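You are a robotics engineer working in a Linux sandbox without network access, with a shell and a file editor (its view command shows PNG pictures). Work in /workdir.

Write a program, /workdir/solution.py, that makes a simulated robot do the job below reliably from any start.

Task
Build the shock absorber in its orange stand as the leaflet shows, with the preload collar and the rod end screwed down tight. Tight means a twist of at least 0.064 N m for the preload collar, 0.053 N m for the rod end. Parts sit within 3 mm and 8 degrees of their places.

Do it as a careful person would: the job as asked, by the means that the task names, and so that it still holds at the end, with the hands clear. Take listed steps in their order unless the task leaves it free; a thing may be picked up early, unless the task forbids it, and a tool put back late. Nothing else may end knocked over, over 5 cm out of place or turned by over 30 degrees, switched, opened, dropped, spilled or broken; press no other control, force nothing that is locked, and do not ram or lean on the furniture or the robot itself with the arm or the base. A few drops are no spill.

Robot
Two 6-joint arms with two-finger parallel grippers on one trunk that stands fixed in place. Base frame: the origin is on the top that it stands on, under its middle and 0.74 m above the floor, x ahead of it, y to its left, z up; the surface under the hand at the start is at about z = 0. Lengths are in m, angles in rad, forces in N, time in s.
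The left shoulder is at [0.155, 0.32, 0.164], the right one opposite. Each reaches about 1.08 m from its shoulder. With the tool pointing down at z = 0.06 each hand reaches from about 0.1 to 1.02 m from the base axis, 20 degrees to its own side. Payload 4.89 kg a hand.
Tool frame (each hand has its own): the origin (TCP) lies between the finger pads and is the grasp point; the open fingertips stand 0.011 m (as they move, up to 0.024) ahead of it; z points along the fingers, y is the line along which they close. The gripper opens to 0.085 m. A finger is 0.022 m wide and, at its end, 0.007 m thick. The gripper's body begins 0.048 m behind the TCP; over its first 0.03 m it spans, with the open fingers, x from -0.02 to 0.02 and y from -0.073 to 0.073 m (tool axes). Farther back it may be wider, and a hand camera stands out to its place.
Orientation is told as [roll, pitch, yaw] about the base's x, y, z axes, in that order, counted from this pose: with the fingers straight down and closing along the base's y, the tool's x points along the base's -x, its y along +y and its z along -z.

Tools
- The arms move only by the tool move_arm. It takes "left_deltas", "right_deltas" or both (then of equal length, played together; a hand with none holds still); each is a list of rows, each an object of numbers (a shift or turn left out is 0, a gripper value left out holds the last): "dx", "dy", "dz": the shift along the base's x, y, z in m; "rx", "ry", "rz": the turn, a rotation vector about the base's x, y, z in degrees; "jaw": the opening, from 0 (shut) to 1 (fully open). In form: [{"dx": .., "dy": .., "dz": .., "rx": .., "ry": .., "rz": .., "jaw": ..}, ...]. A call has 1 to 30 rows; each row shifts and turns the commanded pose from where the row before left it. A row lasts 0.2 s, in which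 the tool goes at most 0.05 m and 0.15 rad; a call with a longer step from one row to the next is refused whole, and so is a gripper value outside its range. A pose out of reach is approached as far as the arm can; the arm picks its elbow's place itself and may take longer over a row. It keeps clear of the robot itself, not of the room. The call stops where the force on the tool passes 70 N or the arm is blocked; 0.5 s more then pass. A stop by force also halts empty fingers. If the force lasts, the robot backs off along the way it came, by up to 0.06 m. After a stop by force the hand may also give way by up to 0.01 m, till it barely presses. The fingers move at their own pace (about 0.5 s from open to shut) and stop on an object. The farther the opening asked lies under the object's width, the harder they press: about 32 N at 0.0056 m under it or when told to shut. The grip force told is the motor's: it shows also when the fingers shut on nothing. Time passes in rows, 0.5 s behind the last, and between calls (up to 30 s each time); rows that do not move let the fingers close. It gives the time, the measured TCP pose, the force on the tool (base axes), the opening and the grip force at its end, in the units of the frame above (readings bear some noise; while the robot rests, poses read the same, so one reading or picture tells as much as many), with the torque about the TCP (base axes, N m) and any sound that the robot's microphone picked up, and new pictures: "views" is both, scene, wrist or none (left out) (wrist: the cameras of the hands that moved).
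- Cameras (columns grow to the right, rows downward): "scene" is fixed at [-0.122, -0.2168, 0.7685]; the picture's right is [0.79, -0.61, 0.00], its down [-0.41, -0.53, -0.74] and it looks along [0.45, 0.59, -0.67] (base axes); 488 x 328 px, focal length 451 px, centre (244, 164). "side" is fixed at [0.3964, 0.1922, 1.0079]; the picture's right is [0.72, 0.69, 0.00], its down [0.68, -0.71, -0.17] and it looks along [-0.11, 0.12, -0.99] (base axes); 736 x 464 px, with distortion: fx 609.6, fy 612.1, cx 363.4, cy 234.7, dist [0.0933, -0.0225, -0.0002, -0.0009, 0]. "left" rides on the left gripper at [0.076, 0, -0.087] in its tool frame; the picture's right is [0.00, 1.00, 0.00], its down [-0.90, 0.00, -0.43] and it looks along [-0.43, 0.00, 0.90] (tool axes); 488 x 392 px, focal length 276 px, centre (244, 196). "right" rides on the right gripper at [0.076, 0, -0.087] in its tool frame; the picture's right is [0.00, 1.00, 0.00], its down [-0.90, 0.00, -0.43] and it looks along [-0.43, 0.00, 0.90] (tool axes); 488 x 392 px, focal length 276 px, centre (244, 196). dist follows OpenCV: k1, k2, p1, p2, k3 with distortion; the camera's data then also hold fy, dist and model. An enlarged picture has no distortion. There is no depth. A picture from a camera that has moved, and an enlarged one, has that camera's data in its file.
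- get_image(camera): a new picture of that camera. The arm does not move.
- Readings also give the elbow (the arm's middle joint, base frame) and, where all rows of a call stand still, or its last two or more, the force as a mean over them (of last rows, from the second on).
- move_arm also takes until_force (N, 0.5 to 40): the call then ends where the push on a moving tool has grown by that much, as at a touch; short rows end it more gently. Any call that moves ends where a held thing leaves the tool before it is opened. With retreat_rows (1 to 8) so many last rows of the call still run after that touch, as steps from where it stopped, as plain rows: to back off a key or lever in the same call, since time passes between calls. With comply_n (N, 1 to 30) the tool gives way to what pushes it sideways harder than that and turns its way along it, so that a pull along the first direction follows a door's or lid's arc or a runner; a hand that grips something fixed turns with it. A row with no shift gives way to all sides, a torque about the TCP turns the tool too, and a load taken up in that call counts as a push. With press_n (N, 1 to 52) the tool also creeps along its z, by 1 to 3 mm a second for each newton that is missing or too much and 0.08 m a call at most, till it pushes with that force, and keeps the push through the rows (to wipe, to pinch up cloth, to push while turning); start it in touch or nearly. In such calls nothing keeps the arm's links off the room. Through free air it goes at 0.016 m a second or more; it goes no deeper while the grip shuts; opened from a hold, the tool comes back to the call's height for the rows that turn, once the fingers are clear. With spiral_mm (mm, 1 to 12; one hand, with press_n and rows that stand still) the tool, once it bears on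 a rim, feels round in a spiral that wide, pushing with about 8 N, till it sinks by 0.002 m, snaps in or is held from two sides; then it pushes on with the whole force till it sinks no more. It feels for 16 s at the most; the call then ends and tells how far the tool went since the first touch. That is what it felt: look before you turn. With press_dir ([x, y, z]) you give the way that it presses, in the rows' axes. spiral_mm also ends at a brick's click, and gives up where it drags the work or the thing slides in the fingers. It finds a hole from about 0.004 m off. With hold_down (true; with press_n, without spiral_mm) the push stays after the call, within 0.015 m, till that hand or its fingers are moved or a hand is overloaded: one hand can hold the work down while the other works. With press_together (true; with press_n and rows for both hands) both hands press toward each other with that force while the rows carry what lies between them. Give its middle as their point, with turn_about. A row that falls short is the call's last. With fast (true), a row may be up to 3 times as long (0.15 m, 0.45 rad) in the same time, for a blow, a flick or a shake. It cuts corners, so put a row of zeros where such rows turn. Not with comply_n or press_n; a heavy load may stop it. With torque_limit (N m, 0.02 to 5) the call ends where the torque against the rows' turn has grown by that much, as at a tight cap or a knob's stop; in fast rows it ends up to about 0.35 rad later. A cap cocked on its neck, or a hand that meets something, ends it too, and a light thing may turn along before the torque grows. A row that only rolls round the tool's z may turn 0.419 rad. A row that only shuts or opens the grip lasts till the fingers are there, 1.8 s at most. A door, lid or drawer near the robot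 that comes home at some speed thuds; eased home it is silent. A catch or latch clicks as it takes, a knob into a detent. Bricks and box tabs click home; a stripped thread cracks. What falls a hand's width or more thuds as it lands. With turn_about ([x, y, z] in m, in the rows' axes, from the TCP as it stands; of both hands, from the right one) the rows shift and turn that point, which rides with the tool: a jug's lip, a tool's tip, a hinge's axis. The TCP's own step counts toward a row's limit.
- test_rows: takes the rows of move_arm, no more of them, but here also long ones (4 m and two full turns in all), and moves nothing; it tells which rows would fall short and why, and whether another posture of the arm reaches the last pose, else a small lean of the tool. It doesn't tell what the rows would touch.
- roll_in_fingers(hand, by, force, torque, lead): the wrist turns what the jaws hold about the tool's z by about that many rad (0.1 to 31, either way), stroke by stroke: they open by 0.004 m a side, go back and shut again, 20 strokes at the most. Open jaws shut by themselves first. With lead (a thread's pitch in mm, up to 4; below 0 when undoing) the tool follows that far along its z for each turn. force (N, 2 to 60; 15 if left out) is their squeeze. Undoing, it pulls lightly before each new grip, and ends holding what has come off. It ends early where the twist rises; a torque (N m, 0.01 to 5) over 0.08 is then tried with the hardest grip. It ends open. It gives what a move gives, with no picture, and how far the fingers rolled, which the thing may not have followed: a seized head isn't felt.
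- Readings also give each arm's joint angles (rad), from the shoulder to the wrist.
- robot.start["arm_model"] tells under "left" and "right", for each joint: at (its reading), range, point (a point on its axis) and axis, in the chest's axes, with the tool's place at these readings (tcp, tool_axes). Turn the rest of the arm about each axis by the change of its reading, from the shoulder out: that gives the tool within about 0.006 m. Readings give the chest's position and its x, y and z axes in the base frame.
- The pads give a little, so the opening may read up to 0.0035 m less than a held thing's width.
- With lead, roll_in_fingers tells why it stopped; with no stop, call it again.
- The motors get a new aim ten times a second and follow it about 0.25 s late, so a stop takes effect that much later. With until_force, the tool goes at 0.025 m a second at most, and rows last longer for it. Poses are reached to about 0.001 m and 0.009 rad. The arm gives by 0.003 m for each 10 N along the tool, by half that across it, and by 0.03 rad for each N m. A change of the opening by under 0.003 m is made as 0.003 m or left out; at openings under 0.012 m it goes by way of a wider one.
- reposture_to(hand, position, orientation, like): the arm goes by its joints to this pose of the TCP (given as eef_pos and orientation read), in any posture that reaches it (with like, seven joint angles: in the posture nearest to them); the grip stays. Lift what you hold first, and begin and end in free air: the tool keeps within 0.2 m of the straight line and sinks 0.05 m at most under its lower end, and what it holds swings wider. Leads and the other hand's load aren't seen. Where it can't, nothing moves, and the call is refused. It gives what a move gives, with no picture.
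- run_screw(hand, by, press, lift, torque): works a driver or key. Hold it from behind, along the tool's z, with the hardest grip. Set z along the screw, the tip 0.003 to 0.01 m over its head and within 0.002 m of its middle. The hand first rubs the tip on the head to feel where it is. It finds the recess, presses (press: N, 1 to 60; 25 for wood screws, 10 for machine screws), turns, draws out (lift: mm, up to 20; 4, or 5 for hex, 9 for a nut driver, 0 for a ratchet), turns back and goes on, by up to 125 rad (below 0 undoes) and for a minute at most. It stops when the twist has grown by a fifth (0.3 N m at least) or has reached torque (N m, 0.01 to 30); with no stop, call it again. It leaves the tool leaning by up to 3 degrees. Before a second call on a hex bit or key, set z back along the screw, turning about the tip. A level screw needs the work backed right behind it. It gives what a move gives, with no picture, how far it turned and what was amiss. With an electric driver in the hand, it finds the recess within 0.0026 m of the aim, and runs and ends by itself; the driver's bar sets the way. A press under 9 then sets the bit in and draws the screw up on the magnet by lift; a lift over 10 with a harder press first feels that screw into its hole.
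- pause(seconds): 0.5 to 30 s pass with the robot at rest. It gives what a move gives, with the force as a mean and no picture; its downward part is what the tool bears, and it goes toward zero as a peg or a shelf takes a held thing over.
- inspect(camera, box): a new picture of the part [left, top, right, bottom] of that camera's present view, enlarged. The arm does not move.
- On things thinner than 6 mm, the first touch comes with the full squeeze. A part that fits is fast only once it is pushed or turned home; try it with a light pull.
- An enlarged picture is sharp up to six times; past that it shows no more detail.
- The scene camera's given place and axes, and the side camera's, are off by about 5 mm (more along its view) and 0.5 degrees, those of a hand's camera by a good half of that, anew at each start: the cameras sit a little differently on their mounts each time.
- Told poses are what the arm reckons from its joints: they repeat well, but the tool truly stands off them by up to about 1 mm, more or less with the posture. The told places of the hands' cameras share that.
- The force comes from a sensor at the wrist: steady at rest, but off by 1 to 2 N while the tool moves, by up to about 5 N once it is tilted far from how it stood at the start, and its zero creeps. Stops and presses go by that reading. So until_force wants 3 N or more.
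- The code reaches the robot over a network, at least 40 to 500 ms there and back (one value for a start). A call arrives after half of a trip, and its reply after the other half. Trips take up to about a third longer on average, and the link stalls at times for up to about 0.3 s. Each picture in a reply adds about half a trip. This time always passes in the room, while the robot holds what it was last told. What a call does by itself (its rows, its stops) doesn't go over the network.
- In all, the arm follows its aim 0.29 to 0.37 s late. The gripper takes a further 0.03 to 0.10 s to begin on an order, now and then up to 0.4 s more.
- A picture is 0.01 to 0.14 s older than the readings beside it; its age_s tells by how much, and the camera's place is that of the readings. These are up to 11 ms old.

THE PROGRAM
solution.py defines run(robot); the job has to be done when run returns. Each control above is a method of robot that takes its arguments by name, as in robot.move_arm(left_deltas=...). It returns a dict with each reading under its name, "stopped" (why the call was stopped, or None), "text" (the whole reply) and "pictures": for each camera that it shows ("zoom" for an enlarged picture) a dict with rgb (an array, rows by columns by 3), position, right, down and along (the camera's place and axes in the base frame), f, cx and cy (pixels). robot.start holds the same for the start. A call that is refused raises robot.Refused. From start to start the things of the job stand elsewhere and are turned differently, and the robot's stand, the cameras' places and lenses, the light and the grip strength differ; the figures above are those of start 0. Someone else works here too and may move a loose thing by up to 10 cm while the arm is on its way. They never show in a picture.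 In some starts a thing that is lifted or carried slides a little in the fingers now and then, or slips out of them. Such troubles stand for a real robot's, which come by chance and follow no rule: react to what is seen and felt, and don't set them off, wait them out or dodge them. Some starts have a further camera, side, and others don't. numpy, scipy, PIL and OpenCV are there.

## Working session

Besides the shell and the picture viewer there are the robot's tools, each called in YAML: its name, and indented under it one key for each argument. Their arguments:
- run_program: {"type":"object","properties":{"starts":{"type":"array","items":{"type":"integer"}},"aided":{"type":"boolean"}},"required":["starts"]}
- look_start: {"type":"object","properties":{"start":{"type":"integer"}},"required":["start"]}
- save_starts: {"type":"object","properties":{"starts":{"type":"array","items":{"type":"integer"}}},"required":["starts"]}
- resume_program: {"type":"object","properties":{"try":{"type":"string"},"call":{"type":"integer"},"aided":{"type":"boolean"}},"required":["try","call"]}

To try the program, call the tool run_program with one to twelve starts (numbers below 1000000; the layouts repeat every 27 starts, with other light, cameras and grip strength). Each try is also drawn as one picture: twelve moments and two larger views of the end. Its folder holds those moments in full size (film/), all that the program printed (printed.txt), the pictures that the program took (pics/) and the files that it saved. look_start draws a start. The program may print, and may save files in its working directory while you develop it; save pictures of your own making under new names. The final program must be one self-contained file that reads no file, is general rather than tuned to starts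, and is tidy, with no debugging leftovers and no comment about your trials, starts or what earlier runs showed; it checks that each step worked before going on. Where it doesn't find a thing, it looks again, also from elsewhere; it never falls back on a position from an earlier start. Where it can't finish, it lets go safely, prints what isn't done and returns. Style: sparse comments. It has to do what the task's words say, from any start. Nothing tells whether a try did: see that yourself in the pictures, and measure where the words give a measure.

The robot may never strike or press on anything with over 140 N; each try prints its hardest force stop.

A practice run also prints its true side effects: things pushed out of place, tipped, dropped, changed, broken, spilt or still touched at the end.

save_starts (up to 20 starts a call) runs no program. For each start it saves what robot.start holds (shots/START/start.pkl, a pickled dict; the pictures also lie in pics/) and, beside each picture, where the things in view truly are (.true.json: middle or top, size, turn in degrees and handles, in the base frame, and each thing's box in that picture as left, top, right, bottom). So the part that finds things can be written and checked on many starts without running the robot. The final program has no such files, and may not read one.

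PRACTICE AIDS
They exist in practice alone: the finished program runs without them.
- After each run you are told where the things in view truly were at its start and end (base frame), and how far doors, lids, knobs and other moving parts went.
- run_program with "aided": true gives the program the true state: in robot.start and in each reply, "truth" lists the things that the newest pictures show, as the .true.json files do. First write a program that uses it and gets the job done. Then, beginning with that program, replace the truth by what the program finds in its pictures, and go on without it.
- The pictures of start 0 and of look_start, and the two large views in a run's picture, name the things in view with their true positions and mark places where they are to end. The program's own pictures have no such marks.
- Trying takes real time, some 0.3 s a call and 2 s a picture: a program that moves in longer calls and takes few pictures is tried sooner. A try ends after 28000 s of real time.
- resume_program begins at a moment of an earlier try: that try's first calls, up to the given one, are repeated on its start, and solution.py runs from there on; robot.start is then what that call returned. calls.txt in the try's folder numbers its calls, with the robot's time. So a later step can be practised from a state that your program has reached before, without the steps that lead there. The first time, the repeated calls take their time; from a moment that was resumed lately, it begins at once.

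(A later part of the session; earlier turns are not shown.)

View /workdir/m.png

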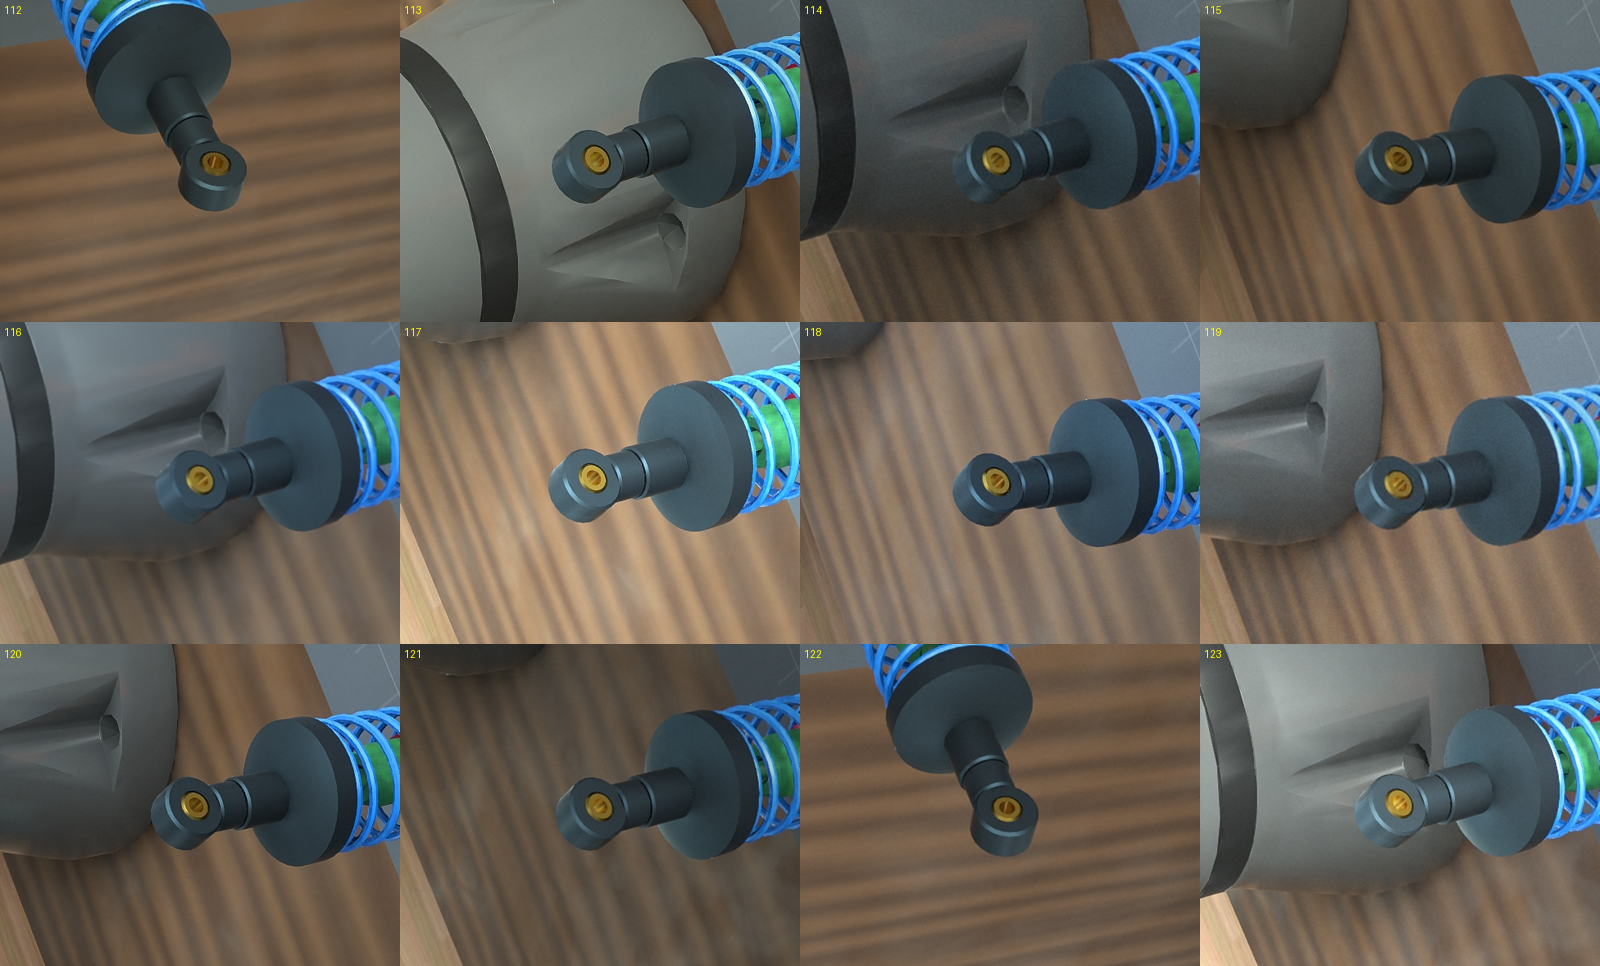

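run_program:
  starts: [124,125,126,127,128,129,130,131,132,133,134,135]
  aided: false

```text
start 124: the program ran to its end; ended at 736 s after 402 calls; force stops 0; side effects: none; picture: runs/056_start124/film.png
truly, at the start (base frame, m): short spring middle [0.233, 0.209, 0.009], turned -142.0 degrees; spring coupler middle [0.171, 0.176, 0.007], turned -15.0 degrees; bump stop middle [0.117, 0.158, 0.007], turned -30.0 degrees; long spring middle [0.215, 0.262, 0.023], turned 73.0 degrees; spring seat middle [0.208, 0.434, 0.006], turned 71.0 degrees; preload collar middle [0.297, 0.454, 0.006], turned 152.0 degrees; rod end middle [0.312, 0.374, 0.005], turned 78.0 degrees; leaflet middle [0.54, 0.431, 0.133], turned -94.0 degrees; gearbox cover middle [0.325, -0.128, 0.016], turned -87.0 degrees; peg stand middle [0.31, 0.13, 0.009], turned -90.0 degrees; skate bearing middle [0.226, -0.088, 0.017], turned -90.0 degrees; skate bearing middle [0.226, -0.13, 0.017], turned -90.0 degrees; skate bearing middle [0.226, -0.172, 0.017], turned -90.0 degrees; bearing rack middle [0.205, -0.13, 0.009], turned -90.0 degrees; shock body middle [0.25, 0.32, 0.075], turned -90.0 degrees
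truly, at the end (base frame, m): short spring middle [0.25, 0.32, 0.058], turned -169.0 degrees; spring coupler middle [0.25, 0.32, 0.07], turned -83.0 degrees; bump stop middle [0.25, 0.32, 0.099], turned -93.0 degrees; long spring middle [0.251, 0.32, 0.096], turned 65.0 degrees; spring seat middle [0.25, 0.32, 0.121], turned 53.0 degrees; preload collar middle [0.25, 0.32, 0.046], turned 165.0 degrees; rod end middle [0.25, 0.32, 0.141], turned 90.0 degrees
The shock absorber is built.

start 125: the program ran to its end; ended at 850 s after 449 calls; force stops 0; side effects: none; picture: runs/056_start125/film.png
truly, at the start (base frame, m): short spring middle [0.108, 0.139, 0.009], turned -93.0 degrees; spring coupler middle [0.355, 0.477, 0.007], turned 9.0 degrees; bump stop middle [0.29, 0.344, 0.007], turned -129.0 degrees; long spring middle [0.238, 0.379, 0.023], turned -126.0 degrees; spring seat middle [0.28, 0.195, 0.006], turned -103.0 degrees; preload collar middle [0.354, 0.348, 0.006], turned 24.0 degrees; rod end middle [0.201, 0.105, 0.005], turned 149.0 degrees; leaflet middle [0.547, 0.45, 0.133], turned -91.0 degrees; shock body middle [0.25, 0.32, 0.075], turned -90.0 degrees; peg stand middle [0.31, 0.13, 0.009], turned -90.0 degrees; gearbox cover middle [0.325, -0.128, 0.016], turned -87.0 degrees; skate bearing middle [0.226, -0.088, 0.017], turned -90.0 degrees; skate bearing middle [0.184, -0.088, 0.017], turned -90.0 degrees; bearing rack middle [0.205, -0.13, 0.009], turned -90.0 degrees
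truly, at the end (base frame, m): short spring middle [0.25, 0.32, 0.058], turned -172.0 degrees; spring coupler middle [0.25, 0.32, 0.07], turned 23.0 degrees; bump stop middle [0.25, 0.32, 0.099], turned -160.0 degrees; long spring middle [0.25, 0.319, 0.096], turned -148.0 degrees; spring seat middle [0.25, 0.32, 0.121], turned -134.0 degrees; preload collar middle [0.25, 0.32, 0.046], turned 51.0 degrees; rod end middle [0.25, 0.32, 0.141], turned 90.0 degrees
rod end: it slipped out of the fingers
The shock absorber is built.

start 126: the program ran to its end; ended at 797 s after 371 calls; force stops 0; side effects: none; picture: runs/056_start126/film.png
truly, at the start (base frame, m): short spring middle [0.194, 0.008, 0.009], turned 167.0 degrees; spring coupler middle [0.198, -0.14, 0.007], turned -76.0 degrees; bump stop middle [0.33, 0.047, 0.007], turned -139.0 degrees; long spring middle [0.451, -0.238, 0.023], turned -110.0 degrees; spring seat middle [0.335, -0.404, 0.006], turned -38.0 degrees; preload collar middle [0.281, -0.256, 0.006], turned 68.0 degrees; rod end middle [0.393, -0.149, 0.005], turned 29.0 degrees; leaflet middle [0.618, 0.044, 0.133], turned -93.0 degrees; gearbox cover middle [0.375, -0.578, 0.016], turned -87.0 degrees; skate bearing middle [0.276, -0.538, 0.017], turned -90.0 degrees; skate bearing middle [0.276, -0.58, 0.017], turned -90.0 degrees; peg stand middle [0.36, -0.32, 0.009], turned -90.0 degrees; skate bearing middle [0.276, -0.622, 0.017], turned -90.0 degrees; skate bearing middle [0.234, -0.538, 0.017], turned -90.0 degrees; bearing rack middle [0.255, -0.58, 0.009], turned -90.0 degrees; skate bearing middle [0.234, -0.58, 0.017], turned -90.0 degrees
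truly, at the end (base frame, m): short spring middle [0.3, -0.13, 0.058], turned 126.0 degrees; spring coupler middle [0.3, -0.13, 0.07], turned -57.0 degrees; bump stop middle [0.3, -0.13, 0.099], turned -154.0 degrees; long spring middle [0.299, -0.13, 0.096], turned -35.0 degrees; spring seat middle [0.3, -0.13, 0.121], turned -133.0 degrees; preload collar middle [0.3, -0.13, 0.046], turned 30.0 degrees; rod end middle [0.3, -0.13, 0.141], turned -90.0 degrees
The shock absorber is built.

start 127: the program ran to its end; ended at 837 s after 396 calls; force stops 0; side effects: none; picture: runs/056_start127/film.png
truly, at the start (base frame, m): short spring middle [0.385, 0.329, 0.009], turned 66.0 degrees; spring coupler middle [0.206, 0.142, 0.007], turned 5.0 degrees; bump stop middle [0.363, -0.022, 0.007], turned 153.0 degrees; long spring middle [0.308, 0.347, 0.023], turned -80.0 degrees; spring seat middle [0.247, 0.262, 0.006], turned 104.0 degrees; preload collar middle [0.351, 0.227, 0.006], turned -93.0 degrees; rod end middle [0.338, 0.436, 0.005], turned -149.0 degrees; peg stand middle [0.36, 0.08, 0.009], turned -90.0 degrees; leaflet middle [0.596, 0.338, 0.133], turned -98.0 degrees; shock body middle [0.3, 0.27, 0.075], turned -90.0 degrees; skate bearing middle [0.276, -0.138, 0.017], turned -90.0 degrees; gearbox cover middle [0.375, -0.178, 0.016], turned -87.0 degrees; skate bearing middle [0.234, -0.138, 0.017], turned -90.0 degrees
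truly, at the end (base frame, m): short spring middle [0.3, 0.27, 0.058], turned 67.0 degrees; spring coupler middle [0.3, 0.27, 0.07], turned -45.0 degrees; bump stop middle [0.3, 0.27, 0.099], turned 57.0 degrees; long spring middle [0.299, 0.27, 0.096], turned -121.0 degrees; spring seat middle [0.3, 0.27, 0.121], turned -123.0 degrees; preload collar middle [0.3, 0.27, 0.046], turned -105.0 degrees; rod end middle [0.3, 0.27, 0.141], turned -90.0 degrees
The shock absorber is built.

start 128: the program ran to its end; ended at 861 s after 470 calls; force stops 0; side effects: none; picture: runs/056_start128/film.png
truly, at the start (base frame, m): short spring middle [0.206, 0.444, 0.009], turned 43.0 degrees; spring coupler middle [0.291, 0.389, 0.007], turned 24.0 degrees; bump stop middle [0.234, 0.388, 0.007], turned -69.0 degrees; long spring middle [0.394, 0.417, 0.023], turned -71.0 degrees; spring seat middle [0.324, 0.204, 0.006], turned -118.0 degrees; preload collar middle [0.359, 0.295, 0.006], turned 113.0 degrees; rod end middle [0.259, 0.071, 0.005], turned -125.0 degrees; leaflet middle [0.548, 0.412, 0.133], turned -90.0 degrees; gearbox cover middle [0.325, -0.128, 0.016], turned -87.0 degrees; peg stand middle [0.31, 0.13, 0.009], turned -90.0 degrees; leaflet middle [0.569, -0.37, 0.133], turned -90.0 degrees; skate bearing middle [0.226, -0.088, 0.017], turned -90.0 degrees
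truly, at the end (base frame, m): short spring middle [0.25, 0.32, 0.058], turned 37.0 degrees; spring coupler middle [0.25, 0.32, 0.07], turned 9.0 degrees; bump stop middle [0.25, 0.32, 0.099], turned -85.0 degrees; long spring middle [0.25, 0.319, 0.096], turned -28.0 degrees; spring seat middle [0.25, 0.32, 0.121], turned 57.0 degrees; preload collar middle [0.25, 0.32, 0.046], turned 111.0 degrees; rod end middle [0.25, 0.32, 0.141], turned 91.0 degrees
spring seat: the fingers did not close on it
The shock absorber is built.

start 129: the program ran to its end; ended at 810 s after 443 calls; force stops 0; side effects: none; picture: runs/056_start129/film.png
truly, at the start (base frame, m): short spring middle [0.326, -0.264, 0.009], turned 126.0 degrees; spring coupler middle [0.428, 0.03, 0.007], turned -120.0 degrees; bump stop middle [0.387, -0.052, 0.007], turned 80.0 degrees; long spring middle [0.277, 0.071, 0.023], turned 88.0 degrees; spring seat middle [0.185, -0.109, 0.006], turned -75.0 degrees; preload collar middle [0.272, -0.281, 0.006], turned -83.0 degrees; rod end middle [0.355, -0.175, 0.005], turned -13.0 degrees; leaflet middle [0.607, -0.011, 0.133], turned -95.0 degrees; gearbox cover middle [0.375, -0.578, 0.016], turned -87.0 degrees; skate bearing middle [0.276, -0.538, 0.017], turned -90.0 degrees; skate bearing middle [0.276, -0.58, 0.017], turned -90.0 degrees; skate bearing middle [0.234, -0.538, 0.017], turned -90.0 degrees; peg stand middle [0.36, -0.32, 0.009], turned -90.0 degrees; skate bearing middle [0.234, -0.58, 0.017], turned -90.0 degrees; skate bearing middle [0.276, -0.622, 0.017], turned -90.0 degrees; bearing rack middle [0.255, -0.58, 0.009], turned -90.0 degrees
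truly, at the end (base frame, m): short spring middle [0.3, -0.13, 0.058], turned 15.0 degrees; spring coupler middle [0.3, -0.13, 0.07], turned -110.0 degrees; bump stop middle [0.3, -0.13, 0.099], turned 70.0 degrees; long spring middle [0.301, -0.13, 0.096], turned 68.0 degrees; spring seat middle [0.3, -0.13, 0.121], turned -66.0 degrees; preload collar middle [0.3, -0.13, 0.046], turned -135.0 degrees; rod end middle [0.3, -0.13, 0.141], turned -90.0 degrees
The shock absorber is built.

start 130: the program ran to its end; ended at 771 s after 370 calls; force stops 0; side effects: none; picture: runs/056_start130/film.png
truly, at the start (base frame, m): short spring middle [0.244, 0.136, 0.009], turned 18.0 degrees; spring coupler middle [0.23, 0.23, 0.007], turned -130.0 degrees; bump stop middle [0.237, 0.05, 0.007], turned 168.0 degrees; long spring middle [0.204, 0.35, 0.023], turned 162.0 degrees; spring seat middle [0.442, 0.11, 0.006], turned -79.0 degrees; preload collar middle [0.364, 0.153, 0.006], turned 179.0 degrees; rod end middle [0.192, -0.016, 0.005], turned 98.0 degrees; leaflet middle [0.59, 0.362, 0.133], turned -92.0 degrees; shock body middle [0.3, 0.17, 0.075], turned -90.0 degrees; peg stand middle [0.36, -0.02, 0.009], turned -90.0 degrees; gearbox cover middle [0.375, -0.278, 0.016], turned -87.0 degrees
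truly, at the end (base frame, m): short spring middle [0.3, 0.17, 0.058], turned -66.0 degrees; spring coupler middle [0.3, 0.17, 0.07], turned -115.0 degrees; bump stop middle [0.3, 0.17, 0.099], turned -165.0 degrees; long spring middle [0.299, 0.17, 0.096], turned -154.0 degrees; spring seat middle [0.3, 0.17, 0.121], turned -125.0 degrees; preload collar middle [0.3, 0.17, 0.046], turned -167.0 degrees; rod end middle [0.3, 0.17, 0.141], turned -90.0 degrees
preload collar: the fingers did not close on it
The shock absorber is built.

start 131: the program ran to its end; ended at 920 s after 404 calls; force stops 0; side effects: none; picture: runs/056_start131/film.png
truly, at the start (base frame, m): short spring middle [0.373, -0.01, 0.009], turned 148.0 degrees; spring coupler middle [0.215, 0.318, 0.007], turned 168.0 degrees; bump stop middle [0.252, 0.254, 0.007], turned -168.0 degrees; long spring middle [0.185, 0.467, 0.023], turned 172.0 degrees; spring seat middle [0.288, 0.037, 0.006], turned 113.0 degrees; preload collar middle [0.352, 0.342, 0.006], turned -5.0 degrees; rod end middle [0.377, 0.259, 0.005], turned 42.0 degrees; peg stand middle [0.36, 0.08, 0.009], turned -90.0 degrees; shock body middle [0.3, 0.27, 0.075], turned -90.0 degrees; skate bearing middle [0.276, -0.138, 0.017], turned -90.0 degrees; gearbox cover middle [0.375, -0.178, 0.016], turned -87.0 degrees; leaflet middle [0.603, 0.247, 0.133], turned -85.0 degrees; skate bearing middle [0.234, -0.138, 0.017], turned -90.0 degrees; skate bearing middle [0.276, -0.18, 0.017], turned -90.0 degrees; skate bearing middle [0.234, -0.18, 0.017], turned -90.0 degrees; bearing rack middle [0.255, -0.18, 0.009], turned -90.0 degrees
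truly, at the end (base frame, m): short spring middle [0.3, 0.27, 0.058], turned 73.0 degrees; spring coupler middle [0.3, 0.27, 0.07], turned -138.0 degrees; bump stop middle [0.3, 0.27, 0.099], turned -21.0 degrees; long spring middle [0.299, 0.27, 0.096], turned 146.0 degrees; spring seat middle [0.3, 0.27, 0.121], turned 54.0 degrees; preload collar middle [0.3, 0.27, 0.046], turned -7.0 degrees; rod end middle [0.3, 0.27, 0.141], turned -90.0 degrees
The shock absorber is built.

start 132: the program ran to its end; ended at 712 s after 402 calls; force stops 0; side effects: none; picture: runs/056_start132/film.png
truly, at the start (base frame, m): short spring middle [0.215, 0.121, 0.009], turned 94.0 degrees; spring coupler middle [0.098, 0.244, 0.007], turned -52.0 degrees; bump stop middle [0.164, 0.285, 0.007], turned -145.0 degrees; long spring middle [0.171, 0.202, 0.023], turned 77.0 degrees; spring seat middle [0.177, 0.333, 0.006], turned 69.0 degrees; preload collar middle [0.306, 0.434, 0.006], turned -103.0 degrees; rod end middle [0.209, 0.259, 0.005], turned 27.0 degrees; gearbox cover middle [0.325, -0.128, 0.016], turned -87.0 degrees; peg stand middle [0.31, 0.13, 0.009], turned -90.0 degrees; leaflet middle [0.553, 0.359, 0.133], turned -83.0 degrees; leaflet middle [0.569, -0.37, 0.133], turned -90.0 degrees
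truly, at the end (base frame, m): short spring middle [0.251, 0.32, 0.058], turned 31.0 degrees; spring coupler middle [0.25, 0.32, 0.07], turned -79.0 degrees; bump stop middle [0.25, 0.32, 0.099], turned -120.0 degrees; long spring middle [0.251, 0.32, 0.096], turned 31.0 degrees; spring seat middle [0.25, 0.32, 0.121], turned 30.0 degrees; preload collar middle [0.25, 0.32, 0.046], turned -81.0 degrees; rod end middle [0.25, 0.32, 0.141], turned 90.0 degrees
The shock absorber is built.

start 133: the program ran to its end; ended at 793 s after 411 calls; force stops 0; side effects: none; picture: runs/056_start133/film.png
truly, at the start (base frame, m): short spring middle [0.247, 0.095, 0.009], turned 138.0 degrees; spring coupler middle [0.345, 0.5, 0.007], turned 137.0 degrees; bump stop middle [0.378, 0.283, 0.007], turned -165.0 degrees; long spring middle [0.164, 0.303, 0.023], turned -164.0 degrees; spring seat middle [0.308, 0.091, 0.006], turned 70.0 degrees; preload collar middle [0.418, 0.469, 0.006], turned 68.0 degrees; rod end middle [0.423, 0.215, 0.005], turned 146.0 degrees; leaflet middle [0.559, 0.466, 0.133], turned -91.0 degrees; gearbox cover middle [0.325, -0.078, 0.016], turned -87.0 degrees; skate bearing middle [0.226, -0.038, 0.017], turned -90.0 degrees; skate bearing middle [0.226, -0.08, 0.017], turned -90.0 degrees; skate bearing middle [0.226, -0.122, 0.017], turned -90.0 degrees; skate bearing middle [0.184, -0.038, 0.017], turned -90.0 degrees; peg stand middle [0.31, 0.18, 0.009], turned -90.0 degrees; skate bearing middle [0.184, -0.08, 0.017], turned -90.0 degrees; bearing rack middle [0.205, -0.08, 0.009], turned -90.0 degrees
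truly, at the end (base frame, m): short spring middle [0.25, 0.37, 0.058], turned 57.0 degrees; spring coupler middle [0.25, 0.37, 0.07], turned 166.0 degrees; bump stop middle [0.25, 0.37, 0.099], turned -26.0 degrees; long spring middle [0.25, 0.37, 0.096], turned 175.0 degrees; spring seat middle [0.25, 0.37, 0.121], turned -11.0 degrees; preload collar middle [0.25, 0.37, 0.046], turned 116.0 degrees; rod end middle [0.25, 0.37, 0.141], turned 91.0 degrees
The shock absorber is built.

start 134: the program ran to its end; ended at 779 s after 397 calls; force stops 0; side effects: none; picture: runs/056_start134/film.png
truly, at the start (base frame, m): short spring middle [0.416, 0.28, 0.009], turned -141.0 degrees; spring coupler middle [0.3, 0.242, 0.007], turned -29.0 degrees; bump stop middle [0.338, 0.504, 0.007], turned 25.0 degrees; long spring middle [0.24, 0.285, 0.023], turned -2.0 degrees; spring seat middle [0.317, 0.075, 0.006], turned -82.0 degrees; preload collar middle [0.389, 0.348, 0.006], turned -102.0 degrees; rod end middle [0.325, 0.435, 0.005], turned 11.0 degrees; leaflet middle [0.581, 0.435, 0.133], turned -91.0 degrees; peg stand middle [0.36, 0.13, 0.009], turned -90.0 degrees; gearbox cover middle [0.375, -0.128, 0.016], turned -87.0 degrees; skate bearing middle [0.276, -0.088, 0.017], turned -90.0 degrees; skate bearing middle [0.234, -0.088, 0.017], turned -90.0 degrees; skate bearing middle [0.276, -0.13, 0.017], turned -90.0 degrees; bearing rack middle [0.255, -0.13, 0.009], turned -90.0 degrees; skate bearing middle [0.276, -0.172, 0.017], turned -90.0 degrees; shock body middle [0.3, 0.32, 0.075], turned -90.0 degrees
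truly, at the end (base frame, m): short spring middle [0.3, 0.32, 0.058], turned -103.0 degrees; spring coupler middle [0.3, 0.32, 0.07], turned -51.0 degrees; bump stop middle [0.3, 0.32, 0.099], turned -113.0 degrees; long spring middle [0.3, 0.32, 0.096], turned 16.0 degrees; spring seat middle [0.3, 0.32, 0.121], turned -164.0 degrees; preload collar middle [0.3, 0.32, 0.046], turned -75.0 degrees; rod end middle [0.3, 0.32, 0.141], turned 90.0 degrees
The shock absorber is built.

start 135: the program ran to its end; ended at 176 s after 160 calls; force stops 0; side effects: none; picture: runs/056_start135/film.png
truly, at the start (base frame, m): short spring middle [0.317, 0.192, 0.009], turned -175.0 degrees; spring coupler middle [0.089, 0.308, 0.007], turned 67.0 degrees; bump stop middle [0.159, 0.261, 0.007], turned -45.0 degrees; long spring middle [0.368, 0.243, 0.023], turned 59.0 degrees; spring seat middle [0.329, 0.316, 0.006], turned -58.0 degrees; preload collar middle [0.2, 0.343, 0.006], turned -35.0 degrees; rod end middle [0.389, 0.289, 0.005], turned 120.0 degrees; leaflet middle [0.545, 0.451, 0.133], turned -84.0 degrees; gearbox cover middle [0.325, -0.128, 0.016], turned -87.0 degrees; peg stand middle [0.31, 0.13, 0.009], turned -90.0 degrees; skate bearing middle [0.184, -0.088, 0.017], turned -90.0 degrees; bearing rack middle [0.205, -0.13, 0.009], turned -90.0 degrees; shock body middle [0.25, 0.32, 0.075], turned -90.0 degrees
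truly, at the end (base frame, m): short spring middle [0.317, 0.192, 0.009], turned -175.0 degrees; spring coupler middle [0.086, 0.307, 0.007], turned 69.0 degrees; bump stop middle [0.159, 0.261, 0.007], turned -45.0 degrees; long spring middle [0.368, 0.243, 0.023], turned 59.0 degrees; spring seat middle [0.329, 0.316, 0.006], turned -58.0 degrees; preload collar middle [0.126, 0.324, 0.006], turned -37.0 degrees; rod end middle [0.389, 0.289, 0.005], turned 120.0 degrees
preload collar: the fingers did not close on it
preload collar: the right arm was stopped: out of reach
preload collar: the right arm was stopped: out of reach
preload collar: the right arm was stopped: out of reach
preload collar: the right arm was stopped: out of reach
preload collar: the right arm was stopped: out of reach
preload collar: the right arm was stopped: out of reach
preload collar: the right arm was stopped: out of reach
preload collar: the right arm was stopped: out of reach
preload collar: the right arm was stopped: out of reach
preload collar: the right arm was stopped: out of reach
preload collar: the right arm was stopped: out of reach
preload collar: the right arm was stopped: out of reach
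preload collar: the right arm was stopped: out of reach
preload collar: the right arm was stopped: out of reach
preload collar: the right arm was stopped: out of reach
preload collar: the right arm was stopped: out of reach
preload collar: the right arm was stopped: out of reach
preload collar: the right arm was stopped: out of reach
preload collar: the right arm was stopped: out of reach
preload collar: the right arm was stopped: out of reach
preload collar: the right arm was stopped: out of reach
preload collar: the right arm was stopped: out of reach
preload collar: the right arm was stopped: out of reach
Not done, gave up on the preload collar. Still to fit: preload collar, short spring, spring coupler, bump stop, long spring, spring seat, rod end.
```

```bash
cd /workdir && cat runs/056_start135/calls.txt | sed -n 55,130p | tr '\n' ';'; echo; ls runs/056_start135/pics | grep png | tr '\n' ' '; cat dev/hook.py
```

```text
55 79.4 s test_rows;56 81.9 s move_arm;57 83.2 s move_arm;58 83.3 s get_image;59 84.3 s inspect;60 86.1 s test_rows;61 87.8 s move_arm;62 88.0 s get_image;63 88.9 s inspect;64 89.8 s test_rows;65 90.5 s test_rows;66 90.8 s test_rows;67 91.3 s test_rows;68 92.8 s test_rows;69 93.6 s test_rows;70 94.9 s test_rows;71 95.0 s test_rows;72 95.5 s test_rows;73 95.8 s test_rows;74 96.0 s test_rows;75 96.7 s test_rows;76 97.1 s test_rows;77 97.3 s test_rows;78 99.3 s test_rows;79 99.9 s test_rows;80 100.3 s test_rows;81 100.7 s test_rows;82 101.1 s test_rows;83 101.3 s test_rows;84 101.7 s test_rows;85 102.1 s test_rows;86 102.3 s test_rows;87 103.9 s test_rows;88 104.3 s test_rows;89 104.8 s test_rows;90 105.7 s test_rows;91 106.5 s test_rows;92 106.7 s test_rows;93 107.1 s test_rows;94 109.2 s test_rows;95 109.6 s test_rows;96 110.1 s test_rows;97 111.3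 s test_rows;98 112.0 s test_rows;99 112.3 s test_rows;100 112.7 s test_rows;101 113.0 s test_rows;102 113.1 s test_rows;103 113.6 s test_rows;104 113.8 s test_rows;105 114.1 s test_rows;106 114.3 s test_rows;107 114.5 s test_rows;108 114.9 s test_rows;109 115.2 s test_rows;110 115.4 s test_rows;111 115.6 s test_rows;112 115.7 s test_rows;113 115.9 s test_rows;114 116.2 s test_rows;115 116.4 s test_rows;116 116.6 s test_rows;117 116.8 s test_rows;118 117.0 s test_rows;119 117.2 s test_rows;120 117.3 s test_rows;121 117.6 s test_rows;122 117.8 s test_rows;123 124.6 s move_arm;124 125.9 s move_arm;125 126.0 s inspect;126 127.3 s move_arm;127 129.2 s move_arm;128 130.5 s move_arm;129 133.5 s move_arm;130 134.8 s move_arm;
000_left.png 000_right.png 000_scene.png 000_side.png 006_right.png 007_zoom.png 011_right.png 014_right.png 018_right.png 021_right.png 026_zoom.png 030_zoom.png 033_zoom.png 037_zoom.png 040_zoom.png 044_zoom.png 045_zoom.png 050_right.png 051_zoom.png 056_zoom.png 070_right.png 071_zoom.png 075_right.png 076_zoom.png 144_zoom.png 

import pickle,time,traceback
np.set_printoptions(precision=4, suppress=True, linewidth=200)
class Rec:
    def __init__(s,robot): s.r=robot; s.start=robot.start; s.Refused=robot.Refused; s.truth={}; s.n=0; s.note(robot.start)
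    def note(s,r):
        s.t=r.get('t',getattr(s,'t',0)); s.last=r
        for t in r.get('truth') or []:
            n=t['name']
            if n=='leaflet' and abs(t['yaw']+90)<.1 and t['centre'][0] in(0.619,0.569) and t['centre'][1]<-0.3: n='leaflet2'
            s.truth[n]=dict(t,n=s.n)
        for w in ('crack','thud','click'):
            if w in r.get('text',''): log('SOUND',[l for l in r['text'].splitlines() if w in l])
        if r.get('stopped') and 'as was asked' not in r['stopped']: log('STOP',r['stopped'][:150])
        return r
    def __getattr__(s,k):
        def f(**kw):
            s.n+=1; return s.note(getattr(s.r,k)(**kw))
        return f
DATA=[]; REC=None; LOG=None
def show(a):
    if isinstance(a,Pose):
        s='<%s %s ax %s m %.2f'%(a.shape.name,(a.middle*1000).round(1),a.axis.round(2),a.match)
        if a.shape is STAND: s+=' yaw %.1f'%np.degrees(bearing(a.R[:,0]))
        t=REC.truth.get('shock body' if a.shape in (STAND,CAP,ROD_TIP) else a.shape.name)
        if t: s+=' err %s tilt %s%s'%(((a.middle-t['centre'])*1000).round(1)[:3 if a.shape in PARTS else 2],t['tilt'],'' if t['n']>=REC.n-1 else ' OLD')
        return s+'>'
    return '' if isinstance(a,Picture) else str(a)
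def log(tag,*a):
    print('%3d %5.0f'%(REC.n,REC.t),tag,*map(show,a),file=LOG,flush=True)
    for p in a:
        if isinstance(p,Picture):
            DATA.append(dict(tag=tag,n=REC.n,shot=p.shot,R=p.tool,eye=p.eye,axes=p.axes,truth=dict(REC.truth),poses=[(x.shape.name,x.p,x.R,x.match) for x in a if isinstance(x,Pose)]))
real_run=run
def run(robot):
    global REC,LOG
    LOG=open('log.txt','w'); REC=Rec.__new__(Rec); REC.__init__(robot)
    try: (globals().get('experiment') or real_run)(REC)
    except Exception: traceback.print_exc(); print(traceback.format_exc()[-900:])
    pickle.dump(DATA,open('data.pkl','wb'))
    print('calls',REC.n,'t',REC.t,'cpu %.0f'%time.process_time())
```

View /workdir/runs/056_start135/film.png

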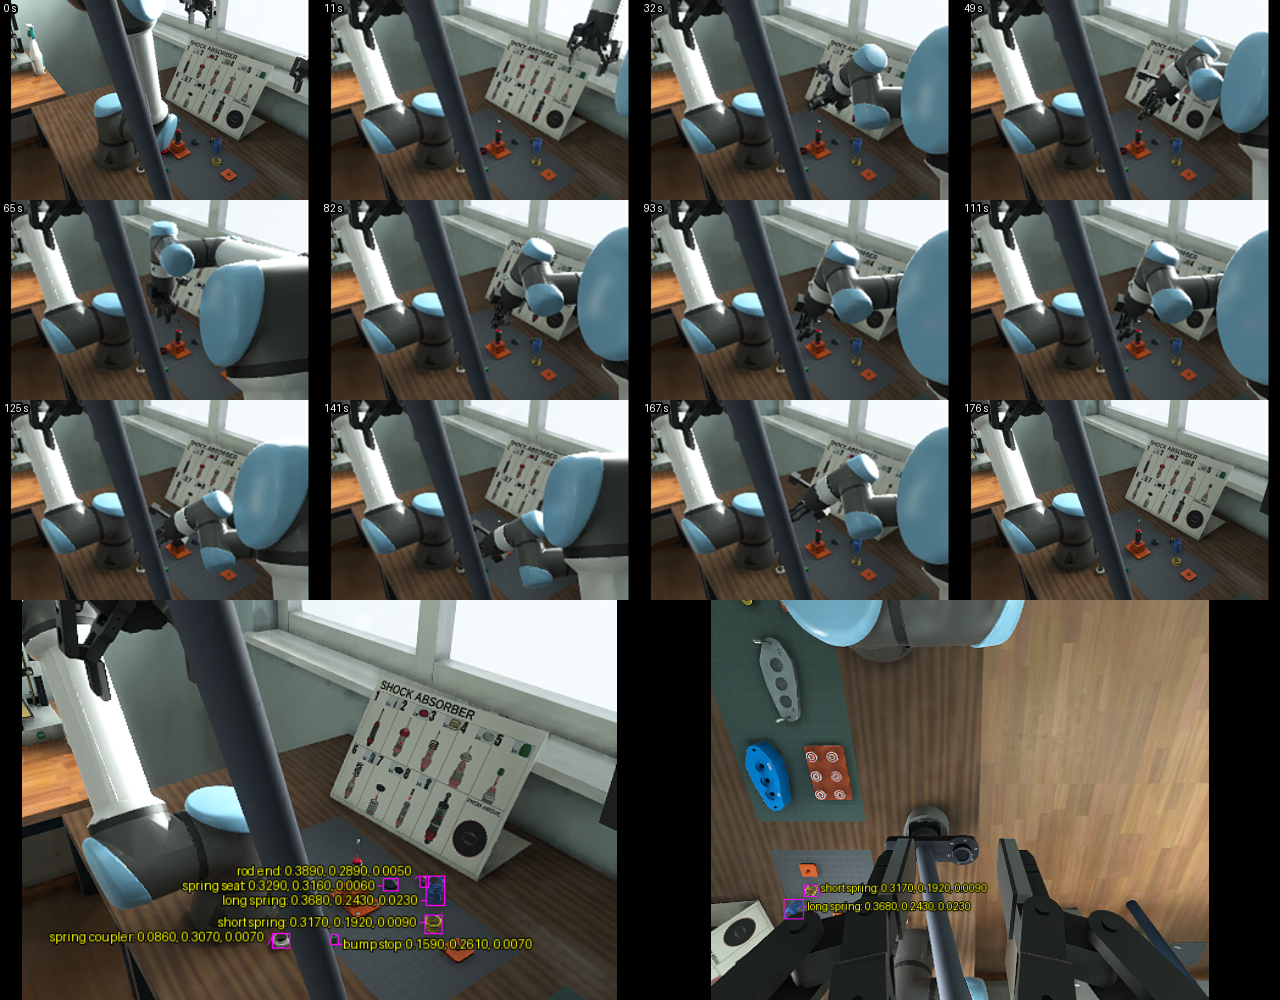

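```bash
cd /workdir && sed -n 30,312p dev/core.py
```

```text
def unit(v):
    return v / np.linalg.norm(v, axis=-1, keepdims=True)


def level(angle):
    return np.array([np.cos(angle), np.sin(angle), 0.0])


def wrap(angle):
    return (angle + np.pi) % (2 * np.pi) - np.pi


def turn(rotvec):
    return Rotation.from_rotvec(rotvec).as_matrix()


def rotvec(R):
    return Rotation.from_matrix(R).as_rotvec()


def tool_axes(heading, tilt):
    """Fingers down, then tilted to point along the heading; a positive tilt raises the camera."""
    h = level(heading)
    x, z = np.cos(tilt) * h + np.sin(tilt) * UP, np.sin(tilt) * h - np.cos(tilt) * UP
    return np.column_stack([x, np.cross(z, x), z])


# ---------------------------------------------------------------- kinematics

def shoulder(side):
    return np.array([0.06, SIGN[side] * 0.42, 0.164])


def links(side, Q):
    """Joint places and axes for an array of postures."""
    s, q = SIGN[side], np.atleast_2d(Q).T[..., None]
    zero = 0 * q[0]
    out = np.hstack([np.cos(q[0]), -s * np.sin(q[0]), zero])
    inward = np.hstack([-np.sin(q[0]), -s * np.cos(q[0]), zero])

    def lean(a):
        return np.sin(a) * out + np.cos(a) * UP

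    upper, fore, pitch = lean(q[1]), lean(q[1] + q[2]), q[1] + q[2] - q[3]
    elbow = shoulder(side) + 0.425 * upper
    wrist = elbow + 0.392 * fore
    neck = lean(pitch + np.pi / 2)
    z = -lean(pitch) * np.sin(q[4]) + inward * np.cos(q[4])
    x = -np.cos(q[5]) * neck + s * np.sin(q[5]) * np.cross(z, neck)
    return dict(out=out, inward=inward, upper=upper, fore=fore, elbow=elbow, wrist=wrist, neck=neck,
                tcp=wrist + 0.134 * inward + 0.1 * neck + 0.242 * z, R=np.stack([x, np.cross(z, x), z], -1))


def forward(side, q):
    k = links(side, q)
    return k['tcp'][0], k['R'][0]


def inverse(side, p, R):
    """The elbow-up posture for a tool pose, or None."""
    s, z = SIGN[side], R[:, 2]
    w = p - 0.242 * z - shoulder(side)
    reach = np.hypot(w[0], w[1])
    if reach < 0.165:
        return None
    a = np.arctan2(w[1], w[0]) + s * np.arcsin(0.134 / reach)
    out, inward = level(a), level(a - s * np.pi / 2)
    pitch = np.arctan2(-z @ out, -z[2])
    neck = np.cos(pitch) * out - np.sin(pitch) * UP
    u, v = w @ out - 0.1 * np.cos(pitch), w[2] + 0.1 * np.sin(pitch)
    c = (u * u + v * v - 0.425 ** 2 - 0.392 ** 2) / (2 * 0.425 * 0.392)
    if abs(c) > 1:
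        return None
    bend = np.arccos(c)
    lift = np.arctan2(u, v) - np.arctan2(0.392 * np.sin(bend), 0.425 + 0.392 * c)
    roll = np.arctan2(s * R[:, 0] @ np.cross(z, neck), -R[:, 0] @ neck)
    q = np.array([wrap(-s * a), lift, bend, lift + bend - pitch, np.arccos(z @ inward), roll])
    return q if np.all(q > Q_LOW) and np.all(q < Q_HIGH) else None


def poses_along(side, way, step=0.04):
    """Tool poses, a row apart, along straight joint moves through the postures."""
    poses = []
    for a, b in zip(way, way[1:]):
        k = links(side, np.linspace(a, b, 41))
        shift = np.linalg.norm(np.diff(k['tcp'], axis=0), axis=1).max()
        spin = np.linalg.norm(rotvec(k['R'][1:] @ k['R'][:-1].transpose(0, 2, 1)), axis=1).max()
        k = links(side, np.linspace(a, b, int(40 * max(shift / step, spin / 0.125)) + 2)[1:])
        poses += zip(k['tcp'], k['R'])
    return poses


def effort(a, b):
    return np.abs((b - a) * Q_WEIGHT).sum()


def finger_tip(jaw):
    """How far the fingertips stand ahead of the TCP."""
    return np.sqrt(0.0575 ** 2 - (jaw / 2 - 0.0066) ** 2) - 0.0339


def hand_balls(jaw):
    """Balls (x, y, z, radius) that cover the hand, in the tool frame; the fingertips come first."""
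    tip, half, balls = finger_tip(jaw), jaw / 2, []
    for s in (-1, 1):
        balls += [(x, s * (half + 0.0035), tip - z, 0.0038) for x in (-0.008, -0.003, 0.003, 0.008)
                  for z in (0.003, 0.008, 0.014)]
    for s in (-1, 1):
        balls += [(x, s * (half + 0.0068), tip - z, 0.0072) for x in (-0.0045, 0.0045)
                  for z in (0.013, 0.02, 0.027, 0.034)]
        knuckle, outer = np.array([half + 0.008, tip - 0.046]), np.array([half + 0.027, tip - 0.05])
        crank = np.array([0.054 + 0.4 * min(half, 0.026), -0.062 - 0.5 * half])
        for a, b, x in ((knuckle, np.array([0.013, -0.075]), 0.011), (outer, crank, 0.006)):
            balls += [(u, s * y, z, 0.0105) for y, z in np.linspace(a, b, 4) for u in (-x, x)]
        balls += [(0, s * 0.02, -0.07, 0.024), (0, s * 0.035, -0.085, 0.022)]
        balls += [(-0.044, s * 0.007, z, 0.018) for z in (-0.094, -0.111)]
    balls += [(0, 0, -0.07, 0.025), (0.081, 0, -0.098, 0.02), (0.06, 0, -0.108, 0.009), (0.045, 0, -0.114, 0.009)]
    balls += [(0, 0, z, 0.044) for z in (-0.115, -0.145, -0.18)]
    return np.array(balls)


FINGERTIP_BALLS = 24
HAND_BULK = np.array([(0, 0, 0.005, 0.03), (0, 0.04, -0.02, 0.035), (0, -0.04, -0.02, 0.035), (0, 0.04, -0.07, 0.035),
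                      (0, -0.04, -0.07, 0.035), (0.081, 0, -0.098, 0.022), (-0.044, 0, -0.102, 0.028),
                      (0, 0, -0.12, 0.045), (0, 0, -0.18, 0.045), (0, 0, -0.242, 0.052)])


def arm_rods(side, k):
    """The arm's links as (from, to, radius), shoulder first."""
    s, i = shoulder(side), k['inward']
    neck = k['wrist'] + 0.134 * i
    head = neck + 0.1 * k['neck']
    return [(s + 0 * i, s + 0.155 * i, 0.067), (s + 0.138 * i, k['elbow'] + 0.138 * i, 0.054),
            (k['elbow'] + 0.01 * i, k['elbow'] + 0.155 * i, 0.064),
            (k['elbow'] + 0.007 * i, k['wrist'] + 0.007 * i, 0.045), (k['wrist'] - 0.015 * i, neck, 0.047),
            (neck - 0.02 * k['neck'], head, 0.047), (head - 0.02 * k['R'][..., 2], head + 0.06 * k['R'][..., 2], 0.047)]


def in_base(k, points):
    return k['tcp'][:, None] + np.einsum('nij,mj->nmi', k['R'], points)


# ---------------------------------------------------------------- solids, as distance functions

def rod(a, b, radius):
    a, b = np.asarray(a, float), np.asarray(b, float)
    ab = b - a

    def distance(P):
        t = np.clip(((P - a) * ab).sum(-1) / ((ab * ab).sum(-1) + 1e-12), 0, 1)
        return np.linalg.norm(P - a - t[..., None] * ab, axis=-1) - radius
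    return distance


def post(at, radius, top):
    def distance(P):
        side, over = np.hypot(P[..., 0] - at[0], P[..., 1] - at[1]) - radius, P[..., 2] - top
        return np.hypot(np.maximum(side, 0), np.maximum(over, 0)) + np.minimum(np.maximum(side, over), 0)
    return distance


def block(at, yaw, half_x, half_y, top):
    axes = np.array([level(yaw), level(yaw + np.pi / 2), UP])

    def distance(P):
        d = np.abs((P - [at[0], at[1], 0]) @ axes.T) - [half_x, half_y, top]
        return np.linalg.norm(np.maximum(d, 0), axis=-1) + np.minimum(d.max(-1), 0)
    return distance


def easel(a, b):
    """A leaflet that leans back from its foot line a-b, away from the robot."""
    along = unit(b - a)
    back = np.array([along[1], -along[0], 0.0]) * np.sign(along[1])
    face = -0.887 * back + 0.462 * UP

    def distance(P):
        d = P - (a + b) / 2
        return np.maximum.reduce([d @ face, d[..., 2] - 0.268, np.abs(d @ along) - np.linalg.norm(b - a) / 2])
    return distance


def trunk(side):
    return [post(shoulder(side), 0.066, 0.235), post(shoulder(side), 0.076, 0.03)]


MAST = [post((-0.008, 0), 0.055, 0.1), block((-0.022, 0), 0, 0.093, 0.03, 0.125),
        rod((-0.008, 0, 0.11), (-0.165, 0, 0.8), 0.024), rod((-0.17, 0, 0.8), (-0.17, 0, 0.95), 0.1)]


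class Space:
    """What one hand, with a given opening and load, has to keep clear of."""

    def __init__(self, side, jaw, solids, robot_solids, load=None):
        self.side, self.solids, self.robot_solids = side, solids, robot_solids
        self.hand = hand_balls(jaw)
        if load is not None:
            self.hand = np.vstack([self.hand, load])

    def room(self, Q, close=False):
        """Distance to spare beyond the margins, for each posture; close is for slow moves that feel their way."""
        k = links(self.side, Q)
        rods, counts = arm_rods(self.side, k), (4, 9, 4, 10, 4, 4, 3)
        arm = np.concatenate([np.linspace(a, b, n, axis=1) for (a, b, _), n in zip(rods, counts)], 1)
        arm_size = np.repeat([r for _, _, r in rods], counts)

        def gap(solids, P, size):
            return (np.minimum.reduce([s(P) for s in solids]) - size).min(1)

        P = np.concatenate([in_base(k, self.hand[:, :3]), arm], 1)
        size = np.r_[self.hand[:, 3] + (0.005 if close else 0.012), arm_size + 0.015]
        if close:
            size[:FINGERTIP_BALLS] -= 0.003
        first = FINGERTIP_BALLS if close else 0
        rooms = [gap(self.solids + self.robot_solids, P, size), (P[..., 2] - size)[:, first:].min(1)]

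        bulk = in_base(k, HAND_BULK[:, :3])
        P, size = np.concatenate([bulk, arm[:, -11:]], 1), np.r_[HAND_BULK[:, 3], arm_size[-11:]] + 0.012
        own = [rod(a[:, None], b[:, None], r) for a, b, r in rods]
        rooms += [gap(trunk(self.side) + own[:2] + ([] if close else self.robot_solids), P, size),
                  gap(own[3:4], bulk[:, :-1], HAND_BULK[:-1, 3] + 0.008),
                  gap(own[3:5], bulk[:, :7], HAND_BULK[:7, 3] + 0.022)]
        return np.minimum.reduce(rooms)

    def room_along(self, poses, close=False):
        """The least room over a run of tool poses; -1 where the arm cannot follow them."""
        Q = []
        for p, R in poses:
            Q.append(inverse(self.side, p, R))
            if Q[-1] is None or len(Q) > 1 and np.abs(Q[-1] - Q[-2]).max() > 1.0:
                return -1.0
        return self.room(np.array(Q), close).min()

    def passes(self, a, b, ends):
        """Whether a straight joint move is free; right over the ends, it may be as cramped as they are."""
        Q = np.linspace(a, b, int(effort(a, b) / 0.02) + 2)
        k = links(self.side, Q)
        head = ((k['wrist'] + 0.1 * k['neck'] - shoulder(self.side)) * k['out']).sum(1)
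        if np.abs(head).min() < 0.07 or head.min() * head.max() < 0:
            return False
        least = np.minimum.reduce([min(room - 0.001, 0) * (np.linalg.norm((k['tcp'] - p)[:, :2], axis=1) < 0.04)
                                   for p, room in ends])
        return all(self.room(Q[::5]) > least[::5]) and all(self.room(Q) > least)

    def path(self, a, b, tries=250):
        """Postures from a to b with straight, free joint moves between them, or None."""
        poses = [forward(self.side, q) for q in (a, b)]
        ends = [(p, room) for (p, _), room in zip(poses, self.room(np.array([a, b])))]
        if self.passes(a, b, ends):
            return [a, b]
        for height in (0.1, 0.16, 0.22, 0.3, 0.4):
            way = [inverse(self.side, np.r_[p[:2], max(p[2], height)], R) for p, R in poses]
            way = [a] + [q for q in way if q is not None] + [b]
            if all(self.passes(u, v, ends) for u, v in zip(way, way[1:])):
                return self.shorten(way, ends)
        trees = [[[q]] for q in (a, b)]
        for tree, (p, R), height in ((t, pose, h) for t, pose in zip(trees, poses) for h in (0.05, 0.12, 0.2)):
            q = inverse(self.side, p + height * UP, R)
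            if q is not None and self.passes(tree[-1][-1], q, ends):
                tree.append(tree[-1] + [q])
        for n in range(tries):
            mine, other = trees[n % 2], trees[1 - n % 2]
            aim = np.clip(a + (b - a) * RANDOM.random() + RANDOM.normal(0, 0.5, 6), Q_LOW, Q_HIGH)
            way = min(mine, key=lambda w: effort(w[-1], aim))
            aim = way[-1] + (aim - way[-1]) * min(1, RANDOM.uniform(0.2, 1.0) / effort(way[-1], aim))
            if not self.passes(way[-1], aim, ends):
                continue
            mine.append(way + [aim])
            rest = min(other, key=lambda w: effort(w[-1], aim))
            if self.passes(aim, rest[-1], ends):
                way = mine[-1] + rest[::-1]
                return self.shorten(way[::-1] if n % 2 else way, ends)
        return None

    def shorten(self, way, ends):
        out, i = [way[0]], 0
        while i < len(way) - 1:
            i = next(j for j in range(len(way) - 1, i, -1) if j == i + 1 or self.passes(way[i], way[j], ends))
            out.append(way[i])
        return out
```

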